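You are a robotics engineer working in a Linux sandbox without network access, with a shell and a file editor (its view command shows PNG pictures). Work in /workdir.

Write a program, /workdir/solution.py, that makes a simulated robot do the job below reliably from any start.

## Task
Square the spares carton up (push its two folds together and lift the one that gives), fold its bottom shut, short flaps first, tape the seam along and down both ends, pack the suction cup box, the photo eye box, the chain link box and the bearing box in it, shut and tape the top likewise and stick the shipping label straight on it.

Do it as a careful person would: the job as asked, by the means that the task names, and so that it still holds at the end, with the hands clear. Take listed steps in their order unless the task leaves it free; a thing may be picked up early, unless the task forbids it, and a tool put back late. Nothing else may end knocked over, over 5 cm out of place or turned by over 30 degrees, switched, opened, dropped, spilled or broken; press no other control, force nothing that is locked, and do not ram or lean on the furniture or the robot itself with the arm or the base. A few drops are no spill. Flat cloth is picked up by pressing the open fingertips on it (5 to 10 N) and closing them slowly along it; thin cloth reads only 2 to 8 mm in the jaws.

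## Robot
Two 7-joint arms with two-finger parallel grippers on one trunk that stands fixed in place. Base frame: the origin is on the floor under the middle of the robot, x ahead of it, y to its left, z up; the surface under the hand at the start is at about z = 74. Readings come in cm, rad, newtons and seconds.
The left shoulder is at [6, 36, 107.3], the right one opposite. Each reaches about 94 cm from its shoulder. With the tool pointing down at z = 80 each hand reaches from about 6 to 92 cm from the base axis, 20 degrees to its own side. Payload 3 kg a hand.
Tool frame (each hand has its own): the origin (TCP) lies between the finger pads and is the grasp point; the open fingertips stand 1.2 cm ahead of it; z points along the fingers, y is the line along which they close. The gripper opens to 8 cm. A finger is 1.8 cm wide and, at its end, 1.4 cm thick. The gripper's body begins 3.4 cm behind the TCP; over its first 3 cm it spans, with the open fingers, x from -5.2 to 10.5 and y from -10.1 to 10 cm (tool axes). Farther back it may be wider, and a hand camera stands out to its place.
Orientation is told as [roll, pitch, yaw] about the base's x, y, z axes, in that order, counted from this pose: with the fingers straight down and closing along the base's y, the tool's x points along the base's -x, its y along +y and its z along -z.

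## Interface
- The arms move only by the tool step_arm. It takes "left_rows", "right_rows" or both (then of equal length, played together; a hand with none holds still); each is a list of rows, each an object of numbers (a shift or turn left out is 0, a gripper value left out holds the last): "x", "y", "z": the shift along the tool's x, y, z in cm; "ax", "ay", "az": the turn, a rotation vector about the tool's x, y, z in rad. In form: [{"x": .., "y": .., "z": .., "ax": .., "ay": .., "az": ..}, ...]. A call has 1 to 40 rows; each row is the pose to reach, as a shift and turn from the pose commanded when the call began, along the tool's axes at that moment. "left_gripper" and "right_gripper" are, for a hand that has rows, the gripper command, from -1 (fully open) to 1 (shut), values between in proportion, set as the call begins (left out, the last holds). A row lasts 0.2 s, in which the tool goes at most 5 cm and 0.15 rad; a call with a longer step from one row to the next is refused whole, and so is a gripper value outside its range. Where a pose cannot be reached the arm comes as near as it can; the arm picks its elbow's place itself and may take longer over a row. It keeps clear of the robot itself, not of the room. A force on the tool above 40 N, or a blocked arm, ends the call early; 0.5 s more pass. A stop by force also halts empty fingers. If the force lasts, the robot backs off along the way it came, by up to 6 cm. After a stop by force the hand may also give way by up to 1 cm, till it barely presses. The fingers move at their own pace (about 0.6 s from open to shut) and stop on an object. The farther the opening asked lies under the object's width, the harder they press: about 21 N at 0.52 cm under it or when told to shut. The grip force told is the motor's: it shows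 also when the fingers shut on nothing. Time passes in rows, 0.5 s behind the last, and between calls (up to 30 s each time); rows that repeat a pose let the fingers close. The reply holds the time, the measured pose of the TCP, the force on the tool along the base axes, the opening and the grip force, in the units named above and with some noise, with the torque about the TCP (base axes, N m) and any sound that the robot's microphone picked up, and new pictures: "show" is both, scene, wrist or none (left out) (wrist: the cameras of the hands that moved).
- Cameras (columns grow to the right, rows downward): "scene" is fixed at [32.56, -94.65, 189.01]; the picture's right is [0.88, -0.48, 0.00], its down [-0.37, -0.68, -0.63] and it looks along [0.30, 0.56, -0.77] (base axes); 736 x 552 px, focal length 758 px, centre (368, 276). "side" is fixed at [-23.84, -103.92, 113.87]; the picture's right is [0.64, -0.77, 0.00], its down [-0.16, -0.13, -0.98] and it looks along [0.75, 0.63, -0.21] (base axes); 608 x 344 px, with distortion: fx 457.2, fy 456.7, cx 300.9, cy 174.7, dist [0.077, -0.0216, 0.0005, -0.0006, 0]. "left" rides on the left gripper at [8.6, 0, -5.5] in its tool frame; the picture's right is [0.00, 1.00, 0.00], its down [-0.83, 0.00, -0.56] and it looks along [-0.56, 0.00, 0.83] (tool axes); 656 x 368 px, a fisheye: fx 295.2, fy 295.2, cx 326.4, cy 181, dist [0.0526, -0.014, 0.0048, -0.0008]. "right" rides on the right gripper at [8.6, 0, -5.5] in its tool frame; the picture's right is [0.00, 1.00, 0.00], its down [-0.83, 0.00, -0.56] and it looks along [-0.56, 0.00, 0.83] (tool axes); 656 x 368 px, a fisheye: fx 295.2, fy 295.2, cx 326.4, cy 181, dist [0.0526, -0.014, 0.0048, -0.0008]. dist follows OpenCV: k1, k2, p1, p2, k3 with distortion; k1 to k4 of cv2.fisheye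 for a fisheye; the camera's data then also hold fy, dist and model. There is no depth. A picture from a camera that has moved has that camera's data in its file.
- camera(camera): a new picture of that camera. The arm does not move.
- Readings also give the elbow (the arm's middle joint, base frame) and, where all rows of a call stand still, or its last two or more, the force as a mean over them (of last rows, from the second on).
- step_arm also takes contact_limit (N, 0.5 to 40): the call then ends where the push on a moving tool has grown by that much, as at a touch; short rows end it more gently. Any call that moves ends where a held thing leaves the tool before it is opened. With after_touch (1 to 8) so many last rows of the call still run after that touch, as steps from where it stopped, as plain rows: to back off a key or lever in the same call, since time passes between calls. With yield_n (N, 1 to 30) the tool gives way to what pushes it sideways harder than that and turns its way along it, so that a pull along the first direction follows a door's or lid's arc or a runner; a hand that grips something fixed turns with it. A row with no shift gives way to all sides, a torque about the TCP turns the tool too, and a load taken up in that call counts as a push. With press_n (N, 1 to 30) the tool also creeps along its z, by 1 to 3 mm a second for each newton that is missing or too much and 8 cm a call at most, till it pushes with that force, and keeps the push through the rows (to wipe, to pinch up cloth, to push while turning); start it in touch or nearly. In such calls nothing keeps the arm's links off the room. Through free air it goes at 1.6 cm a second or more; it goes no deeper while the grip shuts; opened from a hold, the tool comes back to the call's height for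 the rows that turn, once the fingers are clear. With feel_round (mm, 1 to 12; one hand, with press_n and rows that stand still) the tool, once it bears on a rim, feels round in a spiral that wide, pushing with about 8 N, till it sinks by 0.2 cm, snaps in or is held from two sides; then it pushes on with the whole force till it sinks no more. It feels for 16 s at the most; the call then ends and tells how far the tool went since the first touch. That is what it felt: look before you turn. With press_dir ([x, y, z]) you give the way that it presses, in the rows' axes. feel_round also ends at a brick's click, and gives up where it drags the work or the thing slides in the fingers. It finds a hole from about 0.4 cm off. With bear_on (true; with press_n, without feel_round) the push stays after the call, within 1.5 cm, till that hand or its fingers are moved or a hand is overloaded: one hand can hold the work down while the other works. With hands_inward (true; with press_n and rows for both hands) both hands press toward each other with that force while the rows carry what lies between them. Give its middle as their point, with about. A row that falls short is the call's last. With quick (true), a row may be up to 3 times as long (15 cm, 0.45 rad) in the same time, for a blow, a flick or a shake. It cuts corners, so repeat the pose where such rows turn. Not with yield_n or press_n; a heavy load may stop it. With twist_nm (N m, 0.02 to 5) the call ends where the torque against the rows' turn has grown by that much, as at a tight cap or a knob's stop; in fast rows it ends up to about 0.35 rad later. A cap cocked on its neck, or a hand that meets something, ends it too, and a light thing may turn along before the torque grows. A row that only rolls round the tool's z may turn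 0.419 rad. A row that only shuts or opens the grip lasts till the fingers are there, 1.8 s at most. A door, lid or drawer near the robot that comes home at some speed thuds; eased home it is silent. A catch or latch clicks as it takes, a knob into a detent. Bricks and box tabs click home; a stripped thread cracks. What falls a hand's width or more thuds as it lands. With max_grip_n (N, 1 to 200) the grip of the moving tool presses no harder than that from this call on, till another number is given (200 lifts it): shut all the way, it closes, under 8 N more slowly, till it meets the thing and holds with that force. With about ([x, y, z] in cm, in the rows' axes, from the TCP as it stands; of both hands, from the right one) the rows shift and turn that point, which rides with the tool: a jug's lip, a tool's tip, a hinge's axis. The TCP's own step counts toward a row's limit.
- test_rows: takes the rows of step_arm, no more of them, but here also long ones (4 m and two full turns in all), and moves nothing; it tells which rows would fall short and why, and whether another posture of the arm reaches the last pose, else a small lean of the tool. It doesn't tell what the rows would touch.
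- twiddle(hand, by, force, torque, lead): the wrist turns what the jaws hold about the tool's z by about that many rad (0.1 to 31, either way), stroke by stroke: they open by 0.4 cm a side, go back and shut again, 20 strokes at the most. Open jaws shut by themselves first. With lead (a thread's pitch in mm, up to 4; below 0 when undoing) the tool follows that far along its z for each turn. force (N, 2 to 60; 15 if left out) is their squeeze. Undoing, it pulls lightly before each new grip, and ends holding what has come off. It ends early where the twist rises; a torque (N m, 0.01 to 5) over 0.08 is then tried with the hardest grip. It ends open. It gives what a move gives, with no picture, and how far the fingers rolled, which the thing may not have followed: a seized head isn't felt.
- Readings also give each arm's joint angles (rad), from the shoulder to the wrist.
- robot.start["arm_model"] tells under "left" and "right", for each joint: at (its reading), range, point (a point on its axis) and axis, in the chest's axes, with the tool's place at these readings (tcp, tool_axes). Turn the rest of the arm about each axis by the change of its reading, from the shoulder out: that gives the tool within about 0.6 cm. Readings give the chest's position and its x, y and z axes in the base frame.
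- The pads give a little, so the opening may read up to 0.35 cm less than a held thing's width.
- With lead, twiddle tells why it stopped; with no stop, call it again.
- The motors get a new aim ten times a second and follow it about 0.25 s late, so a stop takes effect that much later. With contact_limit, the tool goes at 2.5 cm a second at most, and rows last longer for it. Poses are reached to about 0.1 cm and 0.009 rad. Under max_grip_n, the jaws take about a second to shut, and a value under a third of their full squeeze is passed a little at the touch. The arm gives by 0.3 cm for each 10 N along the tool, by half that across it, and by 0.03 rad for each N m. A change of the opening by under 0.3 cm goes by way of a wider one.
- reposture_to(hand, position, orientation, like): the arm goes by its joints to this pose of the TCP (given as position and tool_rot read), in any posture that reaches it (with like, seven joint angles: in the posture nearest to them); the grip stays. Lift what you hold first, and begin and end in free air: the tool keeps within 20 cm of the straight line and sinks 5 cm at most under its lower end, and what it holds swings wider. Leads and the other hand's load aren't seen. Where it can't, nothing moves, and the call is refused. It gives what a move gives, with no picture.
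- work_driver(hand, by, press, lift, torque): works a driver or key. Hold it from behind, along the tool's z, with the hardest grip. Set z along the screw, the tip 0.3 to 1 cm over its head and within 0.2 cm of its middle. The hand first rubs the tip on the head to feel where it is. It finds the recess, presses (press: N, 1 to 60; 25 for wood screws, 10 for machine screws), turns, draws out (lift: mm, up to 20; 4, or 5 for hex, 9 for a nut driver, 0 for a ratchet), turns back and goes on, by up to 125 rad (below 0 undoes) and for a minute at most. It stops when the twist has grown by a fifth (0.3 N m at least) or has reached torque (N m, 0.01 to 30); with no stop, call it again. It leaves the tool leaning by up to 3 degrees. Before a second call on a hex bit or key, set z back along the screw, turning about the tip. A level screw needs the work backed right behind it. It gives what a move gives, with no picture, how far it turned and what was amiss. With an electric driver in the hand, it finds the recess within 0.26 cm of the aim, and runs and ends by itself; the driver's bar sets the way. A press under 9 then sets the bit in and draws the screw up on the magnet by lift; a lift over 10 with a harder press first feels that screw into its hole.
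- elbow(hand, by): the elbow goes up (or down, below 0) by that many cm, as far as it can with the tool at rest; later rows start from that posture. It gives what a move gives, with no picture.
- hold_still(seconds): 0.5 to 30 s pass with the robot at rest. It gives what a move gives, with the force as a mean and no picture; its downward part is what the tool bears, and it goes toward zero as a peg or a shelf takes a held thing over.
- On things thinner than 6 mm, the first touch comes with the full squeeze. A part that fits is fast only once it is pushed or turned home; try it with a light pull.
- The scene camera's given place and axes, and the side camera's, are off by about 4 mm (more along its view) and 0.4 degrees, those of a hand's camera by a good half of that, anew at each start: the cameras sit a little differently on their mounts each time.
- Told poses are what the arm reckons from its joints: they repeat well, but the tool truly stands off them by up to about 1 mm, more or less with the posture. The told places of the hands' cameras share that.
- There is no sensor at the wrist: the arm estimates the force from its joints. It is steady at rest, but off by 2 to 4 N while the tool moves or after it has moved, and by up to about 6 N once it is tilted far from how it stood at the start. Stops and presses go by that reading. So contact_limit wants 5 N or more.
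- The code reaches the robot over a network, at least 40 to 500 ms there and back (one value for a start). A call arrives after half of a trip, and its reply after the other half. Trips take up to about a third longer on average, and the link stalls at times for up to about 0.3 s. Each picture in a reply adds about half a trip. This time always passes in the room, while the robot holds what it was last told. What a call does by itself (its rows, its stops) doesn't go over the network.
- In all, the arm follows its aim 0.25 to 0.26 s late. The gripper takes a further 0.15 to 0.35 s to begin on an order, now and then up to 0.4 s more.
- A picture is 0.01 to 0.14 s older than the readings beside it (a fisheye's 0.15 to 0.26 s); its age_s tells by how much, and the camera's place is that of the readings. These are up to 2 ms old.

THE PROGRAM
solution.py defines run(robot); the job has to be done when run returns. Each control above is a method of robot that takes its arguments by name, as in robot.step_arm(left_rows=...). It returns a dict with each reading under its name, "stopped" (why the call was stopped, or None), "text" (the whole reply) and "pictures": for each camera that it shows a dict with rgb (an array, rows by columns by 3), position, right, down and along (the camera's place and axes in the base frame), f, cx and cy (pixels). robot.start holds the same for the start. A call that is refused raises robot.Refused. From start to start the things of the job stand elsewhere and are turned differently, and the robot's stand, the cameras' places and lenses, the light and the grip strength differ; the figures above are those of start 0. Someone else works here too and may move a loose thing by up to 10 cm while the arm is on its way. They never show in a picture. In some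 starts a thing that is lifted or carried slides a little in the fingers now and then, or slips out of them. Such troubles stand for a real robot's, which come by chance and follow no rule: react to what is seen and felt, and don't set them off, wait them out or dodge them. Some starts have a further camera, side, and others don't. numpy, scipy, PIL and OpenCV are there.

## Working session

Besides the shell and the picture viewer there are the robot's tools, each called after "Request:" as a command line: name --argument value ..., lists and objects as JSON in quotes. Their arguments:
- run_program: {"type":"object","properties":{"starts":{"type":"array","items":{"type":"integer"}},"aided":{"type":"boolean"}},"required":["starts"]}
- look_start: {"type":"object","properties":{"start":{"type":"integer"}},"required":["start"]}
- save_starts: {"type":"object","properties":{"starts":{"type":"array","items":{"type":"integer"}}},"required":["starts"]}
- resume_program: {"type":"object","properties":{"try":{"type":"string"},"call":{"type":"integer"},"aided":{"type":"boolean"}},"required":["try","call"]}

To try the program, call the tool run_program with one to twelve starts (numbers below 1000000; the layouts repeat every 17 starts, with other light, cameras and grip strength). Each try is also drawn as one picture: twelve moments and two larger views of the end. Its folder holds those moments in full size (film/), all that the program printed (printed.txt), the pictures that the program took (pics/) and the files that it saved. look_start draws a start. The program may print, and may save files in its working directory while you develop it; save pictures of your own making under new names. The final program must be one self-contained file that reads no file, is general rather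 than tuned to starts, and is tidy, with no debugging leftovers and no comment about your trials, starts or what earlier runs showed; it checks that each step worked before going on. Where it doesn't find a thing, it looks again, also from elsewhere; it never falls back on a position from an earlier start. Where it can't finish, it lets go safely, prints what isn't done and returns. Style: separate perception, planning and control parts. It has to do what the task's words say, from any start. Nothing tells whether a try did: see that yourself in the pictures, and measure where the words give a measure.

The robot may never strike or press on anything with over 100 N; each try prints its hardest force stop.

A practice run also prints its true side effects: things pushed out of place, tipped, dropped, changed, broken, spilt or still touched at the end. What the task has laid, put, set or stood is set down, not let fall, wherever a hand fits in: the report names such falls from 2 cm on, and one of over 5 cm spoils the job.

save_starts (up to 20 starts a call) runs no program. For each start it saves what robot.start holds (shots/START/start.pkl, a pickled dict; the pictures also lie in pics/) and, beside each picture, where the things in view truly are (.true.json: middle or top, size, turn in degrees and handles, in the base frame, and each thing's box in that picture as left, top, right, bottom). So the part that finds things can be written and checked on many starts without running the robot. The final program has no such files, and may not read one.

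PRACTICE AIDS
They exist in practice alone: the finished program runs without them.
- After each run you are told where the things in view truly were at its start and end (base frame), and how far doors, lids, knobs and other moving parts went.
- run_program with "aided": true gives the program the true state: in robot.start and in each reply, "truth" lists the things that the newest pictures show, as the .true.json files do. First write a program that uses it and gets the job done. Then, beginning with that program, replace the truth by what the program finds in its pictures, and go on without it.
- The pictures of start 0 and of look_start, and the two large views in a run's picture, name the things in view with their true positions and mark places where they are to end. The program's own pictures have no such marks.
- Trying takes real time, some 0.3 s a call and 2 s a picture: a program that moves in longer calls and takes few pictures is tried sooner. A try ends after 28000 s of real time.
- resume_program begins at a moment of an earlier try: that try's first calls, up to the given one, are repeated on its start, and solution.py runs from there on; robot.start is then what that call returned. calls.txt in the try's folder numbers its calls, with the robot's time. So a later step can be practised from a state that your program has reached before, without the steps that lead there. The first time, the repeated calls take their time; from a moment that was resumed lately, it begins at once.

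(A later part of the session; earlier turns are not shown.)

Request:
run_program --starts '[36,37,39,41,42,44,48,49]' --aided true

```text
start 36: the program ran to its end; ended at 2187 s after 1114 calls; force stops 1, the hardest at 40 N; side effects: spares gun on the floor; picture: runs/056_start36/film.png
truly, at the start (base frame, cm): spares carton middle [73.5, -22.5, 74.2], turned -78.0 degrees; suction cup box middle [62.0, -3.5, 75.8], turned -5.0 degrees; spares carton inside top [69.1, -23.4, 81.8], turned -78.0 degrees; photo eye box middle [69.1, 6.0, 75.5], turned -162.0 degrees; chain link box middle [78.8, -4.2, 75.3], turned -15.0 degrees; bearing box middle [83.1, 5.0, 75.7], turned -12.0 degrees; shipping label middle [90.8, -9.4, 81.5], turned -88.0 degrees; spares carton back bottom flap middle [67.9, -39.0, 75.1], turned to 0.0 degrees (shut 90.0, open 0.0); spares carton right bottom flap middle [69.0, -42.4, 74.4], turned to -0.0 degrees (shut 90.0, open 0.0); spares carton front bottom flap middle [64.8, -24.4, 74.2], turned to 0.0 degrees (shut 90.0, open 0.0); spares carton left bottom flap middle [64.5, -20.8, 74.8], turned to 0.0 degrees (shut 90.0, open 0.0); spares carton back wall middle [76.6, -37.2, 75.1], turned to 178.0 degrees (shut 90.0, open 0.0); spares carton right wall middle [77.3, -40.6, 74.4], turned to 2.0 degrees (shut 90.0, open 0.0); spares carton left wall middle [72.8, -19.1, 74.8], turned to 2.0 degrees (shut 90.0, open 0.0); spares carton back top flap middle [85.3, -35.3, 75.1], turned to 0.0 degrees (shut 90.0, open 0.0); spares carton right top flap middle [85.6, -38.9, 74.4], turned to -0.0 degrees (shut 90.0, open 0.0)
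truly, at the end (base frame, cm): spares carton middle [72.9, -12.1, 79.2], turned -60.0 degrees; suction cup box middle [68.9, -14.3, 76.1], turned 29.0 degrees; spares carton inside top [66.2, -15.9, 74.8], turned -60.0 degrees; photo eye box middle [68.7, -14.3, 79.4], turned -151.0 degrees; chain link box middle [61.8, -18.5, 75.6], turned 120.0 degrees; bearing box middle [61.9, -18.3, 78.6], turned 120.0 degrees; shipping label middle [90.8, -9.4, 81.5], turned -88.0 degrees; spares carton left top flap middle [62.5, -9.5, 83.9], turned to 90.0 degrees (shut 90.0, open 0.0); spares carton back top flap middle [62.8, -17.9, 84.3], turned to 90.3 degrees (shut 90.0, open 0.0); spares carton left wall middle [60.6, -6.2, 79.2], turned to 89.8 degrees (shut 90.0, open 0.0); spares carton back wall middle [59.5, -19.8, 79.2], turned to 90.2 degrees (shut 90.0, open 0.0); spares carton left bottom flap middle [62.5, -9.5, 74.5], turned to 89.7 degrees (shut 90.0, open 0.0); spares carton front top flap middle [69.5, -14.0, 84.3], turned to 90.3 degrees (shut 90.0, open 0.0); spares carton back bottom flap middle [62.8, -17.9, 74.2], turned to 90.0 degrees (shut 90.0, open 0.0)
truly, parts that move: spares carton back bottom flap turns from 90 (shut) to 0 (open) degrees: 0 at the start, -9.7 to 90.3 on the way, 90 at the end; spares carton right bottom flap turns from 90 (shut) to 0 (open) degrees: -0 at the start, -5.5 to 122.2 on the way, 89.7 at the end; spares carton front bottom flap turns from 90 (shut) to 0 (open) degrees: 0 at the start, -1.4 to 90.3 on the way, 90 at the end; spares carton left bottom flap turns from 90 (shut) to 0 (open) degrees: 0 at the start, -4.5 to 121.6 on the way, 89.7 at the end; spares carton back wall turns from 90 (shut) to 0 (open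) degrees: 178 at the start, 45 to 178 on the way, 90.2 at the end; spares carton right wall turns from 90 (shut) to 0 (open) degrees: 2 at the start, 2 to 135 on the way, 89.8 at the end; spares carton left wall turns from 90 (shut) to 0 (open) degrees: 2 at the start, 2 to 135 on the way, 89.8 at the end; spares carton back top flap turns from 90 (shut) to 0 (open) degrees: 0 at the start, -136.9 to 90.3 on the way, 90.3 at the end
12,-2.43] [ 38.  -5. 127.]>[ 57. -18. 138.] apart 29/26/38 sink 0
  [2141] REFUSED right [-0.16,-0.84,0.53,2.36,-2.1,-0.44,-2.6]>[-0.14,-0.48,0.25,2.24,-1.2,-0.12,-2.44] [ 38.  -5. 127.]>[ 57. -18. 138.] apart 29/26/38 sink 0
  [2142] REFUSED right [-0.16,-0.84,0.53,2.36,-2.1,-0.44,-2.6]>[-0.14,-0.48,0.25,2.24,-1.21,-0.12,-2.43] [ 38.  -5. 127.]>[ 57. -18. 138.] apart 29/26/38 sink 0
  [2142] REFUSED right [-0.16,-0.84,0.53,2.36,-2.1,-0.44,-2.6]>[-0.14,-0.48,0.25,2.24,-1.21,-0.12,-2.43] [ 38.  -5. 127.]>[ 57. -18. 138.] apart 29/26/38 sink 0
  [2146] REFUSED right [-0.16,-0.84,0.53,2.36,-2.1,-0.44,-2.6]>[-0.14,-0.48,0.25,2.24,-1.2,-0.12,-2.44] [ 38.  -5. 127.]>[ 57. -18. 138.] apart 29/26/38 sink 0
  [2146] REFUSED right [-0.16,-0.84,0.53,2.36,-2.1,-0.44,-2.6]>[-0.37,-0.49,0.51,2.25,-1.34,-0.22,-2.39] [ 38.  -5. 127.]>[ 56. -12. 133.] apart 29/26/34 sink 0
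  [2146] REFUSED right [-0.16,-0.84,0.53,2.36,-2.1,-0.44,-2.6]>[-0.37,-0.49,0.51,2.25,-1.34,-0.22,-2.39] [ 38.  -5. 127.]>[ 56. -12. 133.] apart 29/26/34 sink 0
  [2150] REFUSED right [-0.16,-0.84,0.53,2.36,-2.1,-0.44,-2.6]>[-0.37,-0.49,0.52,2.25,-1.34,-0.22,-2.39] [ 38.  -5. 127.]>[ 56. -12. 133.] apart 29/26/34 sink 0
  [2150] REFUSED right [-0.16,-0.84,0.53,2.36,-2.1,-0.44,-2.6]>[-0.37,-0.49,0.51,2.25,-1.34,-0.22,-2.39] [ 38.  -5. 127.]>[ 56. -12. 133.] apart 29/26/34 sink 0
  [2150] REFUSED right [-0.16,-0.84,0.53,2.36,-2.1,-0.44,-2.6]>[-0.37,-0.49,0.51,2.25,-1.34,-0.22,-2.39] [ 38.  -5. 127.]>[ 56. -12. 133.] apart 29/26/34 sink 0
  [2154] REFUSED right [-0.16,-0.84,0.53,2.36,-2.1,-0.44,-2.6]>[-0.37,-0.49,0.52,2.25,-1.34,-0.22,-2.39] [ 38.  -5. 127.]>[ 56. -12. 133.] apart 29/26/34 sink 0
  [2155] REFUSED right [-0.16,-0.84,0.53,2.36,-2.1,-0.44,-2.6]>[-0.37,-0.49,0.51,2.25,-1.34,-0.22,-2.39] [ 38.  -5. 127.]>[ 56. -12. 133.] apart 29/26/34 sink 0
  [2155] REFUSED right [-0.16,-0.84,0.53,2.36,-2.1,-0.44,-2.6]>[-0.37,-0.49,0.51,2.25,-1.34,-0.22,-2.39] [ 38.  -5. 127.]>[ 56. -12. 133.] apart 29/26/34 sink 0
  [2158] REFUSED right [-0.16,-0.84,0.53,2.36,-2.1,-0.44,-2.6]>[-0.37,-0.49,0.52,2.25,-1.34,-0.22,-2.39] [ 38.  -5. 127.]>[ 56. -12. 133.] apart 29/26/34 sink 0
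  [2158] TROUBLE s11 the arms find no way to the work < return_gun:2410 go_to_start:2126 go:2116  [ 48.  42. 114.] [ 38.  -5. 127.]
  [2164] TROUBLE s11 the tape gun cannot be put back < tape:2377 return_gun:2412  [ 48.  42. 117.] [ 35.  -6. 128.]
FAILED   [2184] heard thud, thud, thud
clock 2187 calls 1114 pics 119 real 2488 cpu 426 MB 407

start 37: the program ran to its end; ended at 1544 s after 787 calls; force stops 0; side effects: spares eye on the floor; spares eye was dropped, not set down; picture: runs/056_start37/film.png
truly, at the start (base frame, cm): spares carton middle [71.6, -32.7, 74.2], turned -95.0 degrees; suction cup box middle [59.7, -3.7, 75.8], turned -122.0 degrees; spares carton inside top [67.2, -32.3, 81.8], turned -95.0 degrees; photo eye box middle [62.1, 14.6, 75.5], turned -163.0 degrees; chain link box middle [70.0, -10.8, 75.3], turned -137.0 degrees; bearing box middle [69.0, -1.0, 75.7], turned -164.0 degrees; shipping label middle [83.6, -5.0, 81.5], turned -96.0 degrees; spares carton back bottom flap middle [61.5, -46.9, 75.1], turned to 0.0 degrees (shut 90.0, open 0.0); spares carton right bottom flap middle [61.6, -50.4, 74.4], turned to -0.0 degrees (shut 90.0, open 0.0); spares carton front bottom flap middle [62.7, -31.9, 74.2], turned to 0.0 degrees (shut 90.0, open 0.0); spares carton back wall middle [70.3, -47.6, 75.1], turned to 178.0 degrees (shut 90.0, open 0.0); spares carton left bottom flap middle [63.4, -28.5, 74.8], turned to 0.0 degrees (shut 90.0, open 0.0); spares carton right wall middle [70.1, -51.1, 74.4], turned to 2.0 degrees (shut 90.0, open 0.0); spares carton left wall middle [71.9, -29.2, 74.8], turned to 2.0 degrees (shut 90.0, open 0.0); spares carton back top flap middle [79.2, -48.4, 75.1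], turned to 0.0 degrees (shut 90.0, open 0.0); spares carton right top flap middle [78.5, -51.8, 74.4], turned to -0.0 degrees (shut 90.0, open 0.0)
truly, at the end (base frame, cm): spares carton middle [66.4, -0.2, 79.2], turned -33.0 degrees; suction cup box middle [63.9, -3.8, 76.2], turned -123.0 degrees; spares carton inside top [62.2, -6.6, 74.8], turned -33.0 degrees; photo eye box middle [37.6, 45.7, 2.2], turned -1.0 degrees; chain link box middle [77.8, 20.5, 75.3], turned 180.0 degrees; bearing box middle [73.4, 28.0, 75.7], turned 180.0 degrees; shipping label middle [83.6, -5.0, 81.5], turned -96.0 degrees; spares carton right top flap middle [71.9, -12.9, 87.7], turned to -4.9 degrees (shut 90.0, open 0.0); spares carton back top flap middle [56.0, -16.2, 85.2], turned to -77.0 degrees (shut 90.0, open 0.0); spares carton right wall middle [71.6, -12.7, 79.2], turned to 89.9 degrees (shut 90.0, open 0.0); spares carton back wall middle [58.0, -13.0, 79.2], turned to 90.1 degrees (shut 90.0, open 0.0); spares carton front top flap middle [66.4, -0.1, 88.1], turned to -0.5 degrees (shut 90.0, open 0.0); spares carton right bottom flap middle [68.4, -10.6, 74.6], turned to 89.8 degrees (shut 90.0, open 0.0); spares carton left top flap middle [52.5, -0.3, 87.7], turned to -5.5 degrees (shut 90.0, open 0.0); spares carton back bottom flap middle [60.1, -9.8, 74.2], turned to 90.0 degrees (shut 90.0, open 0.0); spares carton front bottom flap middle [64.3, -3.4, 74.2], turned to 90.1 degrees (shut 90.0, open 0.0)
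truly, parts that move: spares carton back bottom flap turns from 90 (shut) to 0 (open) degrees: 0 at the start, -9.3 to 90.3 on the way, 90 at the end; spares carton right bottom flap turns from 90 (shut) to 0 (open) degrees: -0 at the start, -5.2 to 125.6 on the way, 89.8 at the end; spares carton front bottom flap turns from 90 (shut) to 0 (open) degrees: 0 at the start, -1.3 to 90.3 on the way, 90.1 at the end; spares carton back wall turns from 90 (shut) to 0 (open) degrees: 178 at the start, 45 to 178 on the way, 90.1 at the end; spares carton left bottom flap turns from 90 (shut) to 0 (open) degrees: 0 at the start, -4.8 to 122.3 on the way, 89.8 at the end; spares carton right wall turns from 90 (shut) to 0 (open) degrees: 2 at the start, 2 to 135 on the way, 89.9 at the end; spares carton left wall turns from 90 (shut) to 0 (open) degrees: 2 at the start, 2 to 135 on the way, 89.9 at the end; spares carton back top flap turns from 90 (shut) to 0 (open) degrees: 0 at the start, -137 to 1.3 on the way, -77 at the end
  [126] TROUBLE s1 stopped in row 9 (left hand): the held thing left the tool < shift:2302 set_down:2312 setting_box:1433 [71. 13. 79.] [ 69. -22. 113.]
  [231] TROUBLE s1 stopped in row 16 (left hand): the held thing left the tool < shift:2302 set_down:2312 setting_box:1433 [76. 20. 81.] [ 54. -56. 110.]
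  [307] find_carton C(64.2,-27.8,-1)L k2 f1,1,-8,0 e0.1/0/8 OFF C(64.2,-27.8,-1)L k2 f0,0,0,-0
  [646] TROUBLE s4 stopped (right hand): the held thing left the tool < tape:2376 use_gun:2425 go:2114  [ 54.  -8. 117.] [ 82. -52. 104.]
  [678] is_taped False [0.   0.05 0.  ]
  [907] track_carton None 
  [907] TROUBLE s4 the carton has been moved < tape:2376 use_gun:2436  [ 64. -12. 109.] [ 84. -47. 109.]
  [924] TROUBLE s4 stopped in row 9 (right hand): the held thing left the tool < return_gun:2411 returning_gun:1315 [ 63. -11. 112.] [ 80. -68.  80.]
  [959] is_taped False [0.   0.25 0.  ]
  [1456] heard thud, thud
  [1456] TROUBLE s7 stopped in row 15 (left hand): the held thing left the tool < pack:2341 put_in:2359 setting_box:1433 [65. 25. 97.] [ 54. -56. 110.]
  [1467] find_packed ph None 
  [1492] find_box ph None 
  [1538] find_box ph None 
  [1538] TROUBLE s7 a thing is not to be seen < pack:2348 look_at_box:2226 search:2200  [ 48.  42. 114.] [ 68. -27. 104.]
FAILED clock 1544 calls 787 pics 108 real 1777 cpu 304 MB 391

start 39: the program ran to its end; ended at 1612 s after 768 calls; force stops 0; side effects: none; picture: runs/056_start39/film.png
truly, at the start (base frame, cm): spares carton middle [68.6, -13.7, 74.2], turned -90.0 degrees; suction cup box middle [64.7, 3.9, 75.8], turned -78.0 degrees; spares carton inside top [64.1, -13.7, 81.8], turned -90.0 degrees; photo eye box middle [65.5, 29.1, 75.5], turned 75.0 degrees; chain link box middle [75.0, 4.5, 75.3], turned 11.0 degrees; bearing box middle [74.2, 21.3, 75.7], turned 172.0 degrees; shipping label middle [87.0, 3.7, 81.5], turned -68.0 degrees; spares carton back bottom flap middle [59.7, -28.7, 75.1], turned to 0.0 degrees (shut 90.0, open 0.0); spares carton right bottom flap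 middle [60.1, -32.2, 74.4], turned to -0.0 degrees (shut 90.0, open 0.0); spares carton back wall middle [68.6, -28.7, 75.1], turned to 178.0 degrees (shut 90.0, open 0.0); spares carton front bottom flap middle [59.7, -13.7, 74.2], turned to 0.0 degrees (shut 90.0, open 0.0); spares carton right wall middle [68.6, -32.2, 74.4], turned to 2.0 degrees (shut 90.0, open 0.0); spares carton left bottom flap middle [60.0, -10.2, 74.8], turned to 0.0 degrees (shut 90.0, open 0.0); spares carton left wall middle [68.5, -10.2, 74.8], turned to 2.0 degrees (shut 90.0, open 0.0); spares carton back top flap middle [77.5, -28.6, 75.1], turned to 0.0 degrees (shut 90.0, open 0.0); spares carton right top flap middle [77.1, -32.2, 74.4], turned to -0.0 degrees (shut 90.0, open 0.0)
truly, at the end (base frame, cm): spares carton middle [70.8, -33.9, 79.2], turned -81.0 degrees; suction cup box middle [66.3, -34.5, 76.2], turned 9.0 degrees; spares carton inside top [63.2, -35.2, 74.8], turned -81.0 degrees; photo eye box middle [66.1, -34.6, 79.5], turned -171.0 degrees; chain link box middle [58.1, -35.9, 75.6], turned 100.0 degrees; bearing box middle [58.5, -35.8, 78.6], turned -170.0 degrees; shipping label middle [66.7, -33.5, 84.5], turned -170.0 degrees; spares carton front top flap middle [67.0, -34.5, 84.3], turned to 90.2 degrees (shut 90.0, open 0.0); spares carton left top flap middle [62.0, -27.9, 83.9], turned to 89.9 degrees (shut 90.0, open 0.0); spares carton back top flap middle [59.4, -35.8, 84.3], turned to 90.2 degrees (shut 90.0, open 0.0); spares carton right top flap middle [64.4, -42.5, 83.9], turned to 89.9 degrees (shut 90.0, open 0.0); spares carton left wall middle [61.4, -24.2, 79.2], turned to 89.8 degrees (shut 90.0, open 0.0); spares carton back wall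 middle [55.7, -36.5, 79.2], turned to 90.2 degrees (shut 90.0, open 0.0); spares carton right wall middle [65.1, -46.2, 79.2], turned to 89.8 degrees (shut 90.0, open 0.0); spares carton front bottom flap middle [67.1, -34.5, 74.2], turned to 90.0 degrees (shut 90.0, open 0.0); spares carton left bottom flap middle [62.0, -27.9, 74.5], turned to 89.7 degrees (shut 90.0, open 0.0)
truly, parts that move: spares carton back bottom flap turns from 90 (shut) to 0 (open) degrees: 0 at the start, -9.9 to 90.3 on the way, 90 at the end; spares carton right bottom flap turns from 90 (shut) to 0 (open) degrees: -0 at the start, -5.4 to 122 on the way, 89.7 at the end; spares carton back wall turns from 90 (shut) to 0 (open) degrees: 178 at the start, 45 to 178 on the way, 90.2 at the end; spares carton front bottom flap turns from 90 (shut) to 0 (open) degrees: 0 at the start, -1.1 to 90.3 on the way, 90 at the end; spares carton right wall turns from 90 (shut) to 0 (open) degrees: 2 at the start, 2 to 135 on the way, 89.8 at the end; spares carton left bottom flap turns from 90 (shut) to 0 (open) degrees: 0 at the start, -4.6 to 123.1 on the way, 89.7 at the end; spares carton left wall turns from 90 (shut) to 0 (open) degrees: 2 at the start, 2 to 135 on the way, 89.8 at the end; spares carton back top flap turns from 90 (shut) to 0 (open) degrees: 0 at the start, -136.2 to 90.3 on the way, 90.2 at the end
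  [1553] track_carton C(63.4,-34.4,10) k90 f90,90,90,90 e0.6/0/0 OFF C(63.2,-35.0,10) k90 f90,90,90,90
  [1571] find_label L(66.9,-33.2,84.5,100) e0.4/0 ON LID (1.3,-0.3,0.0,0)
  [1603] find_label None 
  [1603] TROUBLE s12 the label does not lie straight on the carton < stick_label:2501  [ 48.  42. 114.] [ 67. -33. 107.]
FAILED clock 1612 calls 768 pics 102 real 1907 cpu 281 MB 394

start 41: the program ran to its end; ended at 2111 s after 1047 calls; force stops 0; side effects: spares label is still touched; picture: runs/056_start41/film.png
truly, at the start (base frame, cm): spares carton middle [72.5, -34.5, 74.2], turned -90.0 degrees; suction cup box middle [75.5, -6.7, 75.8], turned -112.0 degrees; spares carton inside top [68.0, -34.5, 81.8], turned -90.0 degrees; photo eye box middle [80.5, 4.3, 75.5], turned -114.0 degrees; chain link box middle [73.2, -16.8, 75.3], turned -27.0 degrees; bearing box middle [88.1, -19.8, 75.7], turned 85.0 degrees; shipping label middle [86.5, -9.0, 81.5], turned -90.0 degrees; spares carton back bottom flap middle [63.6, -49.5, 75.1], turned to 0.0 degrees (shut 90.0, open 0.0); spares carton right bottom flap middle [64.0, -53.0, 74.4], turned to -0.0 degrees (shut 90.0, open 0.0); spares carton front bottom flap middle [63.6, -34.5, 74.2], turned to 0.0 degrees (shut 90.0, open 0.0); spares carton left bottom flap middle [64.0, -31.0, 74.8], turned to 0.0 degrees (shut 90.0, open 0.0); spares carton back wall middle [72.5, -49.5, 75.1], turned to 178.0 degrees (shut 90.0, open 0.0); spares carton right wall middle [72.5, -53.0, 74.4], turned to 2.0 degrees (shut 90.0, open 0.0); spares carton left wall middle [72.5, -31.0, 74.8], turned to 2.0 degrees (shut 90.0, open 0.0)
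truly, at the end (base frame, cm): spares carton middle [70.8, -33.7, 79.2], turned -80.0 degrees; suction cup box middle [66.4, -34.4, 76.2], turned -170.0 degrees; spares carton inside top [63.2, -35.0, 74.8], turned -80.0 degrees; photo eye box middle [66.0, -34.4, 79.5], turned 9.0 degrees; chain link box middle [58.2, -35.9, 75.6], turned 101.0 degrees; bearing box middle [58.4, -35.8, 78.6], turned -170.0 degrees; shipping label middle [49.1, 45.8, 114.8], turned 60.0 degrees; spares carton front top flap middle [67.0, -34.3, 84.3], turned to 90.2 degrees (shut 90.0, open 0.0); spares carton left top flap middle [61.9, -27.7, 83.9], turned to 89.9 degrees (shut 90.0, open 0.0); spares carton back top flap middle [59.4, -35.7, 84.3], turned to 90.2 degrees (shut 90.0, open 0.0); spares carton right top flap middle [64.5, -42.3, 83.9], turned to 89.9 degrees (shut 90.0, open 0.0); spares carton left wall middle [61.3, -24.0, 79.2], turned to 89.9 degrees (shut 90.0, open 0.0); spares carton back wall middle [55.6, -36.3, 79.2], turned to 90.1 degrees (shut 90.0, open 0.0); spares carton right wall middle [65.1, -46.0, 79.2], turned to 89.9 degrees (shut 90.0, open 0.0); spares carton front bottom flap middle [67.0, -34.3, 74.2], turned to 90.0 degrees (shut 90.0, open 0.0); spares carton left bottom flap middle [61.9, -27.7, 74.5], turned to 89.7 degrees (shut 90.0, open 0.0)
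truly, parts that move: spares carton back bottom flap turns from 90 (shut) to 0 (open) degrees: 0 at the start, -9.8 to 90.4 on the way, 90 at the end; spares carton right bottom flap turns from 90 (shut) to 0 (open) degrees: -0 at the start, -6.2 to 123.5 on the way, 89.7 at the end; spares carton front bottom flap turns from 90 (shut) to 0 (open) degrees: 0 at the start, -1.2 to 90.3 on the way, 90 at the end; spares carton left bottom flap turns from 90 (shut) to 0 (open) degrees: 0 at the start, -4.2 to 122.3 on the way, 89.7 at the end; spares carton back wall turns from 90 (shut) to 0 (open) degrees: 178 at the start, 45 to 178 on the way, 90.1 at the end; spares carton right wall turns from 90 (shut) to 0 (open) degrees: 2 at the start, 2 to 135 on the way, 89.9 at the end; spares carton left wall turns from 90 (shut) to 0 (open) degrees: 2 at the start, 2 to 135 on the way, 89.9 at the end; spares carton right top flap turns from 90 (shut) to 0 (open) degrees: -0 at the start, -5.1 to 122.8 on the way, 89.9 at the end
  [233] find_box be B(76.8,-20.2,75.7,74) e0.4/11 OFF B(77.1,-19.9,75.7,85)
  [250] TROUBLE s1 the bearing box has been moved < shift:2301 take:2289 approach_box:2284  [ 48.  42. 114.] [ 77. -20.  89.]
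  [1289] find_packed be B(-4.8,-0.1,0.5,-90) e1.2/0 OFF B(62.5,-10.8,78.6,-33)
  [1780] find_label None 
  [1786] find_feeder None 
  [1814] find_feeder None  6s
  [1868] find_feeder None  6s
  [1868] TROUBLE s12 a thing is not to be seen < stick_label:2487 take_label:2505 look_at_feeder:2234  [ 48.  42. 114.] [ 68. -27. 104.]
  [1888] find_label None 
  [1896] find_feeder None 
  [1924] find_feeder None 
  [1975] find_feeder None  7s
  [1975] TROUBLE s12 a thing is not to be seen < stick_label:2487 take_label:2505 look_at_feeder:2234  [ 48.  42. 114.] [ 68. -27. 104.]
  [1995] find_label None 
  [2002] find_feeder None 
  [2030] find_feeder None  5s
  [2083] find_feeder None  7s
  [2083] TROUBLE s12 a thing is not to be seen < stick_label:2487 take_label:2505 look_at_feeder:2234  [ 48.  42. 114.] [ 68. -27. 104.]
  [2103] find_label None 
  [2103] TROUBLE s12 the label does not get onto the carton < stick_label:2495  [ 48.  42. 117.] [ 66. -33. 107.]
FAILED clock 2111 calls 1047 pics 152 real 2321 cpu 358 MB 401

start 42: the program ran to its end; ended at 885 s after 412 calls; force stops 0; side effects: none; picture: runs/056_start42/film.png
truly, at the start (base frame, cm): spares carton middle [72.5, -29.5, 74.2], turned -90.0 degrees; suction cup box middle [63.6, -14.7, 75.8], turned 179.0 degrees; spares carton inside top [68.0, -29.5, 81.8], turned -90.0 degrees; photo eye box middle [59.1, 1.8, 75.5], turned -64.0 degrees; chain link box middle [73.4, -11.4, 75.3], turned 48.0 degrees; bearing box middle [74.5, -2.9, 75.7], turned -14.0 degrees; shipping label middle [86.5, -4.0, 81.5], turned -90.0 degrees; spares carton back bottom flap middle [63.6, -44.5, 75.1], turned to 0.0 degrees (shut 90.0, open 0.0); spares carton right bottom flap middle [64.0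, -48.0, 74.4], turned to -0.0 degrees (shut 90.0, open 0.0); spares carton front bottom flap middle [63.6, -29.5, 74.2], turned to 0.0 degrees (shut 90.0, open 0.0); spares carton left bottom flap middle [64.0, -26.0, 74.8], turned to 0.0 degrees (shut 90.0, open 0.0); spares carton back wall middle [72.5, -44.5, 75.1], turned to 178.0 degrees (shut 90.0, open 0.0); label feeder middle [89.1, -4.0, 77.7], turned -90.0 degrees; spares carton right wall middle [72.5, -48.0, 74.4], turned to 2.0 degrees (shut 90.0, open 0.0)
truly, at the end (base frame, cm): spares carton middle [59.4, -19.7, 86.6], turned -60.0 degrees; suction cup box middle [79.1, 20.5, 75.8], turned -180.0 degrees; spares carton inside top [66.1, -15.9, 91.1], turned -60.0 degrees; photo eye box middle [83.6, 28.0, 75.5], turned 0.0 degrees; chain link box middle [62.5, 28.1, 75.3], turned 0.0 degrees; bearing box middle [73.0, 28.0, 75.7], turned -1.0 degrees; shipping label middle [86.5, -4.0, 81.5], turned -90.0 degrees; spares carton front bottom flap middle [62.0, -18.2, 94.0], turned to 52.4 degrees (shut 90.0, open 0.0); spares carton left bottom flap middle [62.4, -9.5, 91.5], turned to 87.2 degrees (shut 90.0, open 0.0); spares carton back bottom flap middle [70.1, -13.5, 94.0], turned to 52.4 degrees (shut 90.0, open 0.0); red tape gun middle [92.4, -58.4, 78.9], turned -129.0 degrees; spares carton left wall middle [60.5, -6.2, 86.6], turned to 89.9 degrees (shut 90.0, open 0.0); spares carton right bottom flap middle [69.8, -22.2, 91.5], turned to 87.2 degrees (shut 90.0, open 0.0); spares carton back wall middle [72.7, -12.0, 86.6], turned to 90.1 degrees (shut 90.0, open 0.0); spares carton right wall middle [71.7, -25.5, 86.6], turned to 89.9 degrees (shut 90.0, open 0.0); spares carton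 left top flap middle [60.5, -6.1, 78.2], turned to -1.1 degrees (shut 90.0, open 0.0)
truly, parts that move: spares carton back bottom flap turns from 90 (shut) to 0 (open) degrees: 0 at the start, -9.6 to 90 on the way, 52.4 at the end; spares carton right bottom flap turns from 90 (shut) to 0 (open) degrees: -0 at the start, -5.3 to 123.3 on the way, 87.2 at the end; spares carton front bottom flap turns from 90 (shut) to 0 (open) degrees: 0 at the start, -1.4 to 90 on the way, 52.4 at the end; spares carton left bottom flap turns from 90 (shut) to 0 (open) degrees: 0 at the start, -4.3 to 123.4 on the way, 87.2 at the end; spares carton back wall turns from 90 (shut) to 0 (open) degrees: 178 at the start, 45 to 178 on the way, 90.1 at the end; spares carton right wall turns from 90 (shut) to 0 (open) degrees: 2 at the start, 2 to 135 on the way, 89.9 at the end; spares carton right top flap turns from 90 (shut) to 0 (open) degrees: -0 at the start, -0 to 1 on the way, 0.5 at the end; spares carton back top flap turns from 90 (shut) to 0 (open) degrees: 0 at the start, -0.2 to 1.4 on the way, 1.4 at the end
  [221] TROUBLE s1 stopped in row 13 (left hand): the held thing left the tool < shift:2302 set_down:2312 setting_box:1433 [71.  2. 82.] [ 54. -56. 110.]
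  [706] TROUBLE s4 stopped in row 1 (right hand): the held thing left the tool < tape:2376 use_gun:2439 run_tape:2462 feel:2022 [ 64. -12.  94.] [ 82. -45.  96.]
  [744] is_taped False [0.  0.1 0. ]
  [872] TROUBLE s4 the tape gun lies where it cannot be taken < tape:2374 take_gun:2390 to_get_gun:1889  [ 54.  -8. 117.] [ 76. -58. 107.]
FAILED clock 884 calls 412 pics 59 real 1128 cpu 176 MB 388

start 44: the program ran to its end; ended at 1629 s after 833 calls; force stops 0; side effects: none; picture: runs/056_start44/film.png
truly, at the start (base frame, cm): spares carton middle [69.0, -26.5, 74.2], turned -84.0 degrees; suction cup box middle [70.6, -3.1, 75.8], turned -108.0 degrees; spares carton inside top [64.6, -27.0, 81.8], turned -84.0 degrees; photo eye box middle [73.4, 20.1, 75.5], turned -110.0 degrees; chain link box middle [91.0, -12.3, 75.3], turned 51.0 degrees; bearing box middle [58.4, -9.2, 75.7], turned -30.0 degrees; shipping label middle [89.5, 3.2, 81.5], turned -117.0 degrees; spares carton left bottom flap middle [60.2, -23.9, 74.8], turned to 0.0 degrees (shut 90.0, open 0.0); spares carton front bottom flap middle [60.2, -27.4, 74.2], turned to 0.0 degrees (shut 90.0, open 0.0); spares carton back bottom flap middle [61.8, -42.3, 75.1], turned to 0.0 degrees (shut 90.0, open 0.0); spares carton left wall middle [68.7, -23.0, 74.8], turned to 2.0 degrees (shut 90.0, open 0.0); spares carton right bottom flap middle [62.5, -45.8, 74.4], turned to -0.0 degrees (shut 90.0, open 0.0); spares carton back wall middle [70.6, -41.4, 75.1], turned to 178.0 degrees (shut 90.0, open 0.0); spares carton right wall middle [71.0, -44.9, 74.4], turned to 2.0 degrees (shut 90.0, open 0.0); spares carton left top flap middle [77.1, -22.1, 74.8], turned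 to 0.0 degrees (shut 90.0, open 0.0); spares carton front top flap middle [77.9, -25.5, 74.2], turned to 0.0 degrees (shut 90.0, open 0.0)
truly, at the end (base frame, cm): spares carton middle [71.1, -33.6, 79.2], turned -80.0 degrees; suction cup box middle [66.7, -34.2, 76.2], turned 10.0 degrees; spares carton inside top [63.5, -34.9, 74.8], turned -80.0 degrees; photo eye box middle [66.4, -34.3, 79.4], turned 10.0 degrees; chain link box middle [58.7, -35.7, 75.6], turned 100.0 degrees; bearing box middle [58.8, -35.6, 78.6], turned 101.0 degrees; shipping label middle [66.6, -34.0, 84.5], turned -170.0 degrees; spares carton right top flap middle [64.8, -42.2, 83.9], turned to 89.9 degrees (shut 90.0, open 0.0); spares carton back top flap middle [59.7, -35.6, 84.3], turned to 90.2 degrees (shut 90.0, open 0.0); spares carton right wall middle [65.5, -46.0, 79.2], turned to 89.8 degrees (shut 90.0, open 0.0); spares carton front top flap middle [67.3, -34.3, 84.3], turned to 90.2 degrees (shut 90.0, open 0.0); spares carton back wall middle [56.0, -36.3, 79.2], turned to 90.2 degrees (shut 90.0, open 0.0); spares carton left top flap middle [62.3, -27.7, 83.9], turned to 89.9 degrees (shut 90.0, open 0.0); spares carton right bottom flap middle [64.8, -42.2, 74.5], turned to 89.7 degrees (shut 90.0, open 0.0); spares carton back bottom flap middle [59.7, -35.6, 74.2], turned to 90.0 degrees (shut 90.0, open 0.0); red tape gun middle [78.7, -64.8, 76.9], turned 7.0 degrees
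truly, parts that move: spares carton left bottom flap turns from 90 (shut) to 0 (open) degrees: 0 at the start, -4.6 to 122.2 on the way, 89.7 at the end; spares carton front bottom flap turns from 90 (shut) to 0 (open) degrees: 0 at the start, -1.3 to 90.3 on the way, 90 at the end; spares carton back bottom flap turns from 90 (shut) to 0 (open) degrees: 0 at the start, -9.5 to 90.3 on the way, 90 at the end; spares carton left wall turns from 90 (shut) to 0 (open) degrees: 2 at the start, 2 to 135 on the way, 89.8 at the end; spares carton right bottom flap turns from 90 (shut) to 0 (open) degrees: -0 at the start, -5.4 to 123.1 on the way, 89.7 at the end; spares carton back wall turns from 90 (shut) to 0 (open) degrees: 178 at the start, 45 to 178 on the way, 90.2 at the end; spares carton right wall turns from 90 (shut) to 0 (open) degrees: 2 at the start, 2 to 135 on the way, 89.8 at the end; spares carton left top flap turns from 90 (shut) to 0 (open) degrees: 0 at the start, -5.2 to 119.4 on the way, 89.9 at the end
  [1595] find_label L(66.5,-34.1,84.5,100) e0.2/0 ON LID (0.5,0.2,0.0,0)
  [1625] find_label L(66.5,-34.1,84.5,100) e0.2/0 ON LID (0.5,0.2,0.0,0)
DONE clock 1629 calls 833 pics 108 real 1963 cpu 290 MB 393

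start 48: the program ran to its end; ended at 2472 s after 1105 calls; force stops 0; side effects: none; picture: runs/056_start48/film.png
truly, at the start (base frame, cm): spares carton middle [69.1, -33.9, 74.2], turned -76.0 degrees; suction cup box middle [72.3, 6.8, 75.8], turned 14.0 degrees; spares carton inside top [64.8, -35.0, 81.8], turned -76.0 degrees; photo eye box middle [66.6, -3.7, 75.5], turned -66.0 degrees; chain link box middle [65.8, 14.9, 75.3], turned 3.0 degrees; bearing box middle [68.0, -14.0, 75.7], turned -126.0 degrees; shipping label middle [77.9, -5.8, 81.5], turned -94.0 degrees; spares carton left bottom flap middle [60.0, -32.6, 74.8], turned to 0.0 degrees (shut 90.0, open 0.0); spares carton front bottom flap middle [60.5, -36.1, 74.2], turned to 0.0 degrees (shut 90.0, open 0.0); spares carton back bottom flap middle [64.2, -50.6, 75.1], turned to 0.0 degrees (shut 90.0, open 0.0); label feeder middle [80.5, -6.0, 77.7], turned -94.0 degrees; spares carton left wall middle [68.2, -30.5, 74.8], turned to 2.0 degrees (shut 90.0, open 0.0); spares carton right bottom flap middle [65.5, -53.9, 74.4], turned to -0.0 degrees (shut 90.0, open 0.0); spares carton back wall middle [72.8, -48.4, 75.1], turned to 178.0 degrees (shut 90.0, open 0.0); spares carton left top flap middle [76.4, -28.4, 74.8], turned to 0.0 degrees (shut 90.0, open 0.0)
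truly, at the end (base frame, cm): spares carton middle [70.7, -33.5, 79.3], turned -80.0 degrees; suction cup box middle [66.2, -34.5, 76.2], turned 11.0 degrees; spares carton inside top [63.1, -34.9, 74.8], turned -80.0 degrees; photo eye box middle [65.9, -34.4, 79.5], turned 11.0 degrees; chain link box middle [58.0, -35.9, 75.6], turned 100.0 degrees; bearing box middle [58.2, -35.9, 78.6], turned -80.0 degrees; shipping label middle [64.1, 18.0, 74.0], turned -173.0 degrees; spares carton front top flap middle [66.9, -34.2, 84.3], turned to 90.2 degrees (shut 90.0, open 0.0); spares carton back top flap middle [59.3, -35.6, 84.3], turned to 90.1 degrees (shut 90.0, open 0.0); spares carton left top flap middle [61.8, -27.7, 83.9], turned to 89.9 degrees (shut 90.0, open 0.0); spares carton right top flap middle [64.4, -42.2, 83.9], turned to 89.9 degrees (shut 90.0, open 0.0); spares carton left wall middle [61.1, -23.9, 79.2], turned to 89.9 degrees (shut 90.0, open 0.0); spares carton back wall middle [55.5, -36.3, 79.2], turned to 90.1 degrees (shut 90.0, open 0.0); spares carton right wall middle [65.1, -45.9, 79.2], turned to 89.9 degrees (shut 90.0, open 0.0); spares carton front bottom flap middle [66.9, -34.2, 74.2], turned to 89.9 degrees (shut 90.0, open 0.0); spares carton left bottom flap middle [61.8, -27.7, 74.6], turned to 89.7 degrees (shut 90.0, open 0.0)
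truly, parts that move: spares carton left bottom flap turns from 90 (shut) to 0 (open) degrees: 0 at the start, -5 to 121.3 on the way, 89.7 at the end; spares carton front bottom flap turns from 90 (shut) to 0 (open) degrees: 0 at the start, -1.3 to 90.3 on the way, 89.9 at the end; spares carton back bottom flap turns from 90 (shut) to 0 (open) degrees: 0 at the start, -9.9 to 90.3 on the way, 89.9 at the end; spares carton left wall turns from 90 (shut) to 0 (open) degrees: 2 at the start, 2 to 135 on the way, 89.9 at the end; spares carton right bottom flap turns from 90 (shut) to 0 (open) degrees: -0 at the start, -4.8 to 121.5 on the way, 89.7 at the end; spares carton back wall turns from 90 (shut) to 0 (open) degrees: 178 at the start, 45 to 178 on the way, 90.1 at the end; spares carton left top flap turns from 90 (shut) to 0 (open) degrees: 0 at the start, -5.1 to 119.1 on the way, 89.9 at the end; spares carton right wall turns from 90 (shut) to 0 (open) degrees: 2 at the start, 2 to 135 on the way, 89.9 at the end
  [111] TROUBLE s1 stopped in row 4 (left hand): the force on the tool changed by as much as was asked < shift:2302 set_down:2312 setting_box:1435 [78. 28. 78.] [ 69. -22. 113.]
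  [1229] TROUBLE s8 stopped in row 9 (left hand): the force on the tool changed by as much as was asked < pack:2341 put_in:2366 set_down:2312 setting_box:1435 [ 59. -16.  79.] [ 68. -34. 105.]
  [1276] find_packed ch None 
  [1363] TROUBLE s8 stopped in row 9 (left hand): the force on the tool changed by as much as was asked < pack:2341 put_in:2366 set_down:2312 setting_box:1435 [ 59. -16.  79.] [ 68. -34. 105.]
  [1409] find_packed ch None 
  [2105] find_label None 
  [2110] find_feeder None 
  [2141] find_feeder None  5s
  [2200] find_feeder None  7s
  [2200] TROUBLE s12 a thing is not to be seen < stick_label:2487 take_label:2505 look_at_feeder:2234  [ 48.  42. 114.] [ 68. -27. 104.]
  [2223] find_label None 
  [2231] find_feeder None 
  [2261] find_feeder None  5s
  [2320] find_feeder None  7s
  [2320] TROUBLE s12 a thing is not to be seen < stick_label:2487 take_label:2505 look_at_feeder:2234  [ 48.  42. 114.] [ 68. -27. 104.]
  [2342] find_label None 
  [2351] find_feeder None 
  [2382] find_feeder None  6s
  [2440] find_feeder None  8s
  [2440] TROUBLE s12 a thing is not to be seen < stick_label:2487 take_label:2505 look_at_feeder:2234  [ 48.  42. 114.] [ 68. -27. 104.]
  [2464] find_label None 
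  [2464] TROUBLE s12 the label does not get onto the carton < stick_label:2495  [ 48.  42. 117.] [ 66. -33. 107.]
FAILED clock 2472 calls 1105 pics 160 real 2662 cpu 395 MB 405

start 49: the program ran to its end; ended at 2079 s after 1017 calls; force stops 0; side effects: none; picture: runs/056_start49/film.png
truly, at the start (base frame, cm): spares carton middle [72.5, -34.5, 74.2], turned -90.0 degrees; suction cup box middle [61.5, -14.0, 75.8], turned -87.0 degrees; spares carton inside top [68.0, -34.5, 81.8], turned -90.0 degrees; photo eye box middle [77.0, -3.1, 75.5], turned 131.0 degrees; chain link box middle [90.2, -25.6, 75.3], turned -20.0 degrees; bearing box middle [76.6, -16.6, 75.7], turned 97.0 degrees; shipping label middle [86.5, -9.0, 81.5], turned -90.0 degrees; spares carton front bottom flap middle [63.6, -34.5, 74.2], turned to 0.0 degrees (shut 90.0, open 0.0); spares carton left bottom flap middle [64.0, -31.0, 74.8], turned to 0.0 degrees (shut 90.0, open 0.0); spares carton back bottom flap middle [63.6, -49.5, 75.1], turned to 0.0 degrees (shut 90.0, open 0.0); spares carton right bottom flap middle [64.0, -53.0, 74.4], turned to -0.0 degrees (shut 90.0, open 0.0)
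truly, at the end (base frame, cm): spares carton middle [70.7, -33.5, 79.2], turned -80.0 degrees; suction cup box middle [66.1, -34.4, 76.2], turned 10.0 degrees; spares carton inside top [63.1, -34.8, 74.8], turned -80.0 degrees; photo eye box middle [65.7, -34.4, 79.4], turned -169.0 degrees; chain link box middle [58.0, -35.8, 75.6], turned 100.0 degrees; bearing box middle [58.3, -35.6, 78.6], turned -170.0 degrees; shipping label middle [66.6, -34.0, 84.5], turned -170.0 degrees; spares carton right top flap middle [64.4, -42.1, 83.9], turned to 89.9 degrees (shut 90.0, open 0.0); spares carton back top flap middle [59.3, -35.5, 84.3], turned to 90.2 degrees (shut 90.0, open 0.0); spares carton right wall middle [65.1, -45.9, 79.2], turned to 89.9 degrees (shut 90.0, open 0.0); spares carton front top flap middle [66.9, -34.2, 84.3], turned to 90.2 degrees (shut 90.0, open 0.0); spares carton back wall middle [55.6, -36.2, 79.2], turned to 90.1 degrees (shut 90.0, open 0.0); spares carton left top flap middle [61.8, -27.6, 83.9], turned to 89.9 degrees (shut 90.0, open 0.0); spares carton right bottom flap middle [64.4, -42.1, 74.5], turned to 89.7 degrees (shut 90.0, open 0.0); spares carton back bottom flap middle [59.3, -35.5, 74.2], turned to 90.0 degrees (shut 90.0, open 0.0); spares carton front bottom flap middle [66.9, -34.2, 74.2], turned to 90.0 degrees (shut 90.0, open 0.0)
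truly, parts that move: spares carton front bottom flap turns from 90 (shut) to 0 (open) degrees: 0 at the start, -1.2 to 90.3 on the way, 90 at the end; spares carton left bottom flap turns from 90 (shut) to 0 (open) degrees: 0 at the start, -4.9 to 120.4 on the way, 89.7 at the end; spares carton back bottom flap turns from 90 (shut) to 0 (open) degrees: 0 at the start, -10.3 to 90.5 on the way, 90 at the end; spares carton right bottom flap turns from 90 (shut) to 0 (open) degrees: -0 at the start, -4.4 to 124.6 on the way, 89.7 at the end; spares carton back wall turns from 90 (shut) to 0 (open) degrees: 178 at the start, 45 to 178 on the way, 90.1 at the end; spares carton right wall turns from 90 (shut) to 0 (open) degrees: 2 at the start, 2 to 135 on the way, 89.9 at the end; spares carton right top flap turns from 90 (shut) to 0 (open) degrees: -0 at the start, -5.1 to 123.5 on the way, 89.9 at the end; spares carton back top flap turns from 90 (shut) to 0 (open) degrees: 0 at the start, -137.3 to 90.3 on the way, 90.2 at the end
  [269] TROUBLE s1 stopped in row 7 (left hand): the held thing left the tool < shift:2302 set_down:2312 setting_box:1433 [65. 15. 81.] [ 54. -56. 110.]
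  [446] track_carton C(67.8,-17.4,26) k29 f-2,0,1,-0 e0.6/0/0 OFF C(68.2,-17.9,26) k29 f0,0,0,-2
  [819] heard thud
  [819] TROUBLE s4 stopped (right hand): the held thing left the tool < return_gun:2410 go_to_start:2126 go:2114  [ 48.  42. 114.] [ 71. -63. 110.]
  [1503] TROUBLE s11 stopped (right hand): the held thing left the tool < tape:2376 use_gun:2425 go:2114  [ 54.  -8. 110.] [ 76. -54. 108.]
  [1536] is_taped False [0.  0.9 0. ]
  [2041] find_label L(66.8,-34.0,84.5,100) e0.2/0 ON LID (0.4,-0.2,0.0,-0)
  [2074] find_label L(66.8,-34.0,84.5,100) e0.2/0 ON LID (0.5,-0.2,0.0,0)
DONE clock 2078 calls 1017 pics 130 real 2307 cpu 375 MB 393
```

```bash
cd /workdir; sed -n '/^11 taping/,$p' runs/056_start36/lines.txt | cut -c1-230 | awk '!/REFUSED/ || n++<4' | head -24; echo; sed -n '/^4 taping/,$p' runs/056_start42/lines.txt | cut -c1-150; echo; sed -n '/^8 pack/,/^9 pack/p' runs/056_start48/lines.txt | cut -c1-130
```

```text
11 taping the top [1814]
  [1834] find_gun G(77.4,-65.9,76.9,16) e0.1 roller[-0.1 -0.2  0. ] 10s
  [1882] find_held G(81.9,-43.3,95.0,-150) e0.1 roller[ 0.1 -0.   0.1] slid [-0.  0.  0.] 1
  [1882] track_carton C(66.2,-15.7,29) k90 f50,87,36,82 e0.3/0/0
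  [1903] felt 5 -2.5 -1.9 0.2 1.0 2.7 7.1
  [1925] felt 8 -3.8 -3.2 -3.4 -3.1 -3.3 -1.6 -0.6 2.1 5.4
  [1956] TROUBLE s11 stopped in row 10 (left hand): the force on the tool passed its limit at 40 N (the readings are from after the < tape:2376 use_gun:2439 run_tape:2472 run_tape:2472 [ 67. -16.  86.] [50. 14. 89.]
  [1983] heard snap
  [1990] REFUSED right [0.01,-0.48,0.48,2.31,-1.92,-0.12,-2.92]>[-0.11,-0.24,0.34,2.23,-1.05,0.07,-2.76] [ 46.  -1. 123.]>[ 63. -16. 125.] apart 25/24/39 sink 0
  [1990] REFUSED right [0.01,-0.48,0.48,2.31,-1.92,-0.12,-2.92]>[-0.14,-0.24,0.36,2.21,-1.14,0.06,-2.66] [ 46.  -1. 123.]>[ 63. -15. 126.] apart 25/24/38 sink 0
  [1993] REFUSED right [0.02,-0.48,0.48,2.32,-1.92,-0.12,-2.92]>[-0.13,-0.24,0.36,2.21,-1.13,0.06,-2.66] [ 46.  -1. 123.]>[ 63. -15. 126.] apart 25/24/38 sink 0
  [1993] REFUSED right [0.02,-0.48,0.48,2.32,-1.92,-0.12,-2.92]>[-0.01,-0.22,0.21,2.21,-1.07,0.12,-2.67] [ 46.  -1. 123.]>[ 64. -18. 125.] apart 25/24/40 sink 0
  [2018] TROUBLE s11 the arms find no way to the work < return_gun:2410 go_to_start:2126 go:2116  [ 48.  42. 114.] [ 46.  -1. 123.]
  [2062] TROUBLE s11 the arms find no way to the work < return_gun:2410 go_to_start:2126 go:2116  [ 48.  42. 114.] [ 43.  -3. 124.]
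  [2113] TROUBLE s11 the arms find no way to the work < return_gun:2410 go_to_start:2126 go:2116  [ 48.  42. 114.] [ 40.  -4. 126.]
  [2158] TROUBLE s11 the arms find no way to the work < return_gun:2410 go_to_start:2126 go:2116  [ 48.  42. 114.] [ 38.  -5. 127.]
  [2164] TROUBLE s11 the tape gun cannot be put back < tape:2377 return_gun:2412  [ 48.  42. 117.] [ 35.  -6. 128.]
FAILED   [2184] heard thud, thud, thud
clock 2187 calls 1114 pics 119 real 2488 cpu 426 MB 407

4 taping the bottom [616]
  [638] find_gun G(75.4,-70.6,76.9,10) e0.0 roller[-0. -0.  0.] 9s
  [687] find_held G(81.8,-43.3,102.3,-150) e0.1 roller[0.  0.  0.1] slid [-0.  0. -0.] 0
  [687] track_carton C(66.0,-16.0,30) k90 f49,86,53,85 e0.0/0/0
  [706] felt 2 -2.2 -2.6 -1.4
  [706] TROUBLE s4 stopped in row 1 (right hand): the held thing left the tool < tape:2376 use_gun:2439 run_tape:2462 feel:2022 [ 64. -12.  94.] [ 82.
  [731] find_gun G(88.4,-42.1,78.9,90) e0.2 roller[-0.1  0.  -0.3] 6s
  [744] find_carton C(66.0,-15.9,30) k90 f50,86,52,86 e0.1/0/2
  [744] is_taped False [0.  0.1 0. ]
  [767] find_gun G(88.5,-42.1,78.9,90) e0.2 roller[-0.   0.  -0.2] 7s
  [801] find_gun G(88.5,-49.6,78.9,95) e0.2 roller[-0.2 -0.  -0.1] 6s
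  [836] find_gun G(89.5,-55.0,78.9,120) e0.2 roller[-0.2 -0.  -0.3] 7s
  [872] find_gun G(92.3,-58.6,78.9,141) e0.3 roller[-0.3 -0.1 -0.1] 6s
  [872] TROUBLE s4 the tape gun lies where it cannot be taken < tape:2374 take_gun:2390 to_get_gun:1889  [ 54.  -8. 117.] [ 76. -58. 107.]
FAILED clock 884 calls 412 pics 59 real 1128 cpu 176 MB 388

8 packing the chain link box [1172]
  [1189] find_box ch B(65.8,14.9,75.3,3) e0.0/0
  [1214] find_held B(59.0,-16.1,95.0,137) e0.2/0 slid [-0.2 -0.   0.2] 3
  [1217] track_carton C(61.9,-13.0,47) k90 f-2,-5,-80,-5 e0.2/0/0
  [1229] TROUBLE s8 stopped in row 9 (left hand): the force on the tool changed by as much as was asked < pack:2341 put_in:2366 se
  [1276] track_carton C(61.9,-13.1,47) k90 f-2,-5,-80,-5 e0.1/0/0
  [1276] find_packed ch None 
  [1310] find_box ch B(65.8,14.7,75.3,3) e0.1/0
  [1323] find_box ch B(65.7,14.8,75.3,2) e0.1/1
  [1349] find_held B(59.0,-16.2,94.9,137) e0.2/0 slid [-0.2 -0.   0.3] 5
  [1351] track_carton C(61.8,-13.1,47) k90 f-2,-5,-80,-5 e0.2/0/0
  [1363] TROUBLE s8 stopped in row 9 (left hand): the force on the tool changed by as much as was asked < pack:2341 put_in:2366 se
  [1409] track_carton C(61.8,-13.1,47) k90 f-2,-5,-80,-5 e0.1/0/0
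  [1409] find_packed ch None 
  [1442] find_box ch B(65.7,14.6,75.3,3) e0.1/0
  [1456] find_box ch B(65.6,14.7,75.3,3) e0.0/0
  [1481] find_held B(59.0,-16.1,95.1,137) e0.2/0 slid [-0.2  0.   0.1] 2
  [1484] track_carton C(61.8,-13.2,47) k90 f-2,-5,-80,-5 e0.2/0/0
  [1504] track_carton C(61.8,-13.1,47) k90 f-2,-5,-80,-5 e0.1/0/0
  [1504] find_packed ch B(-5.1,-0.0,-3.7,-90) e0.1/0
9 packing the bearing box [1504]
```

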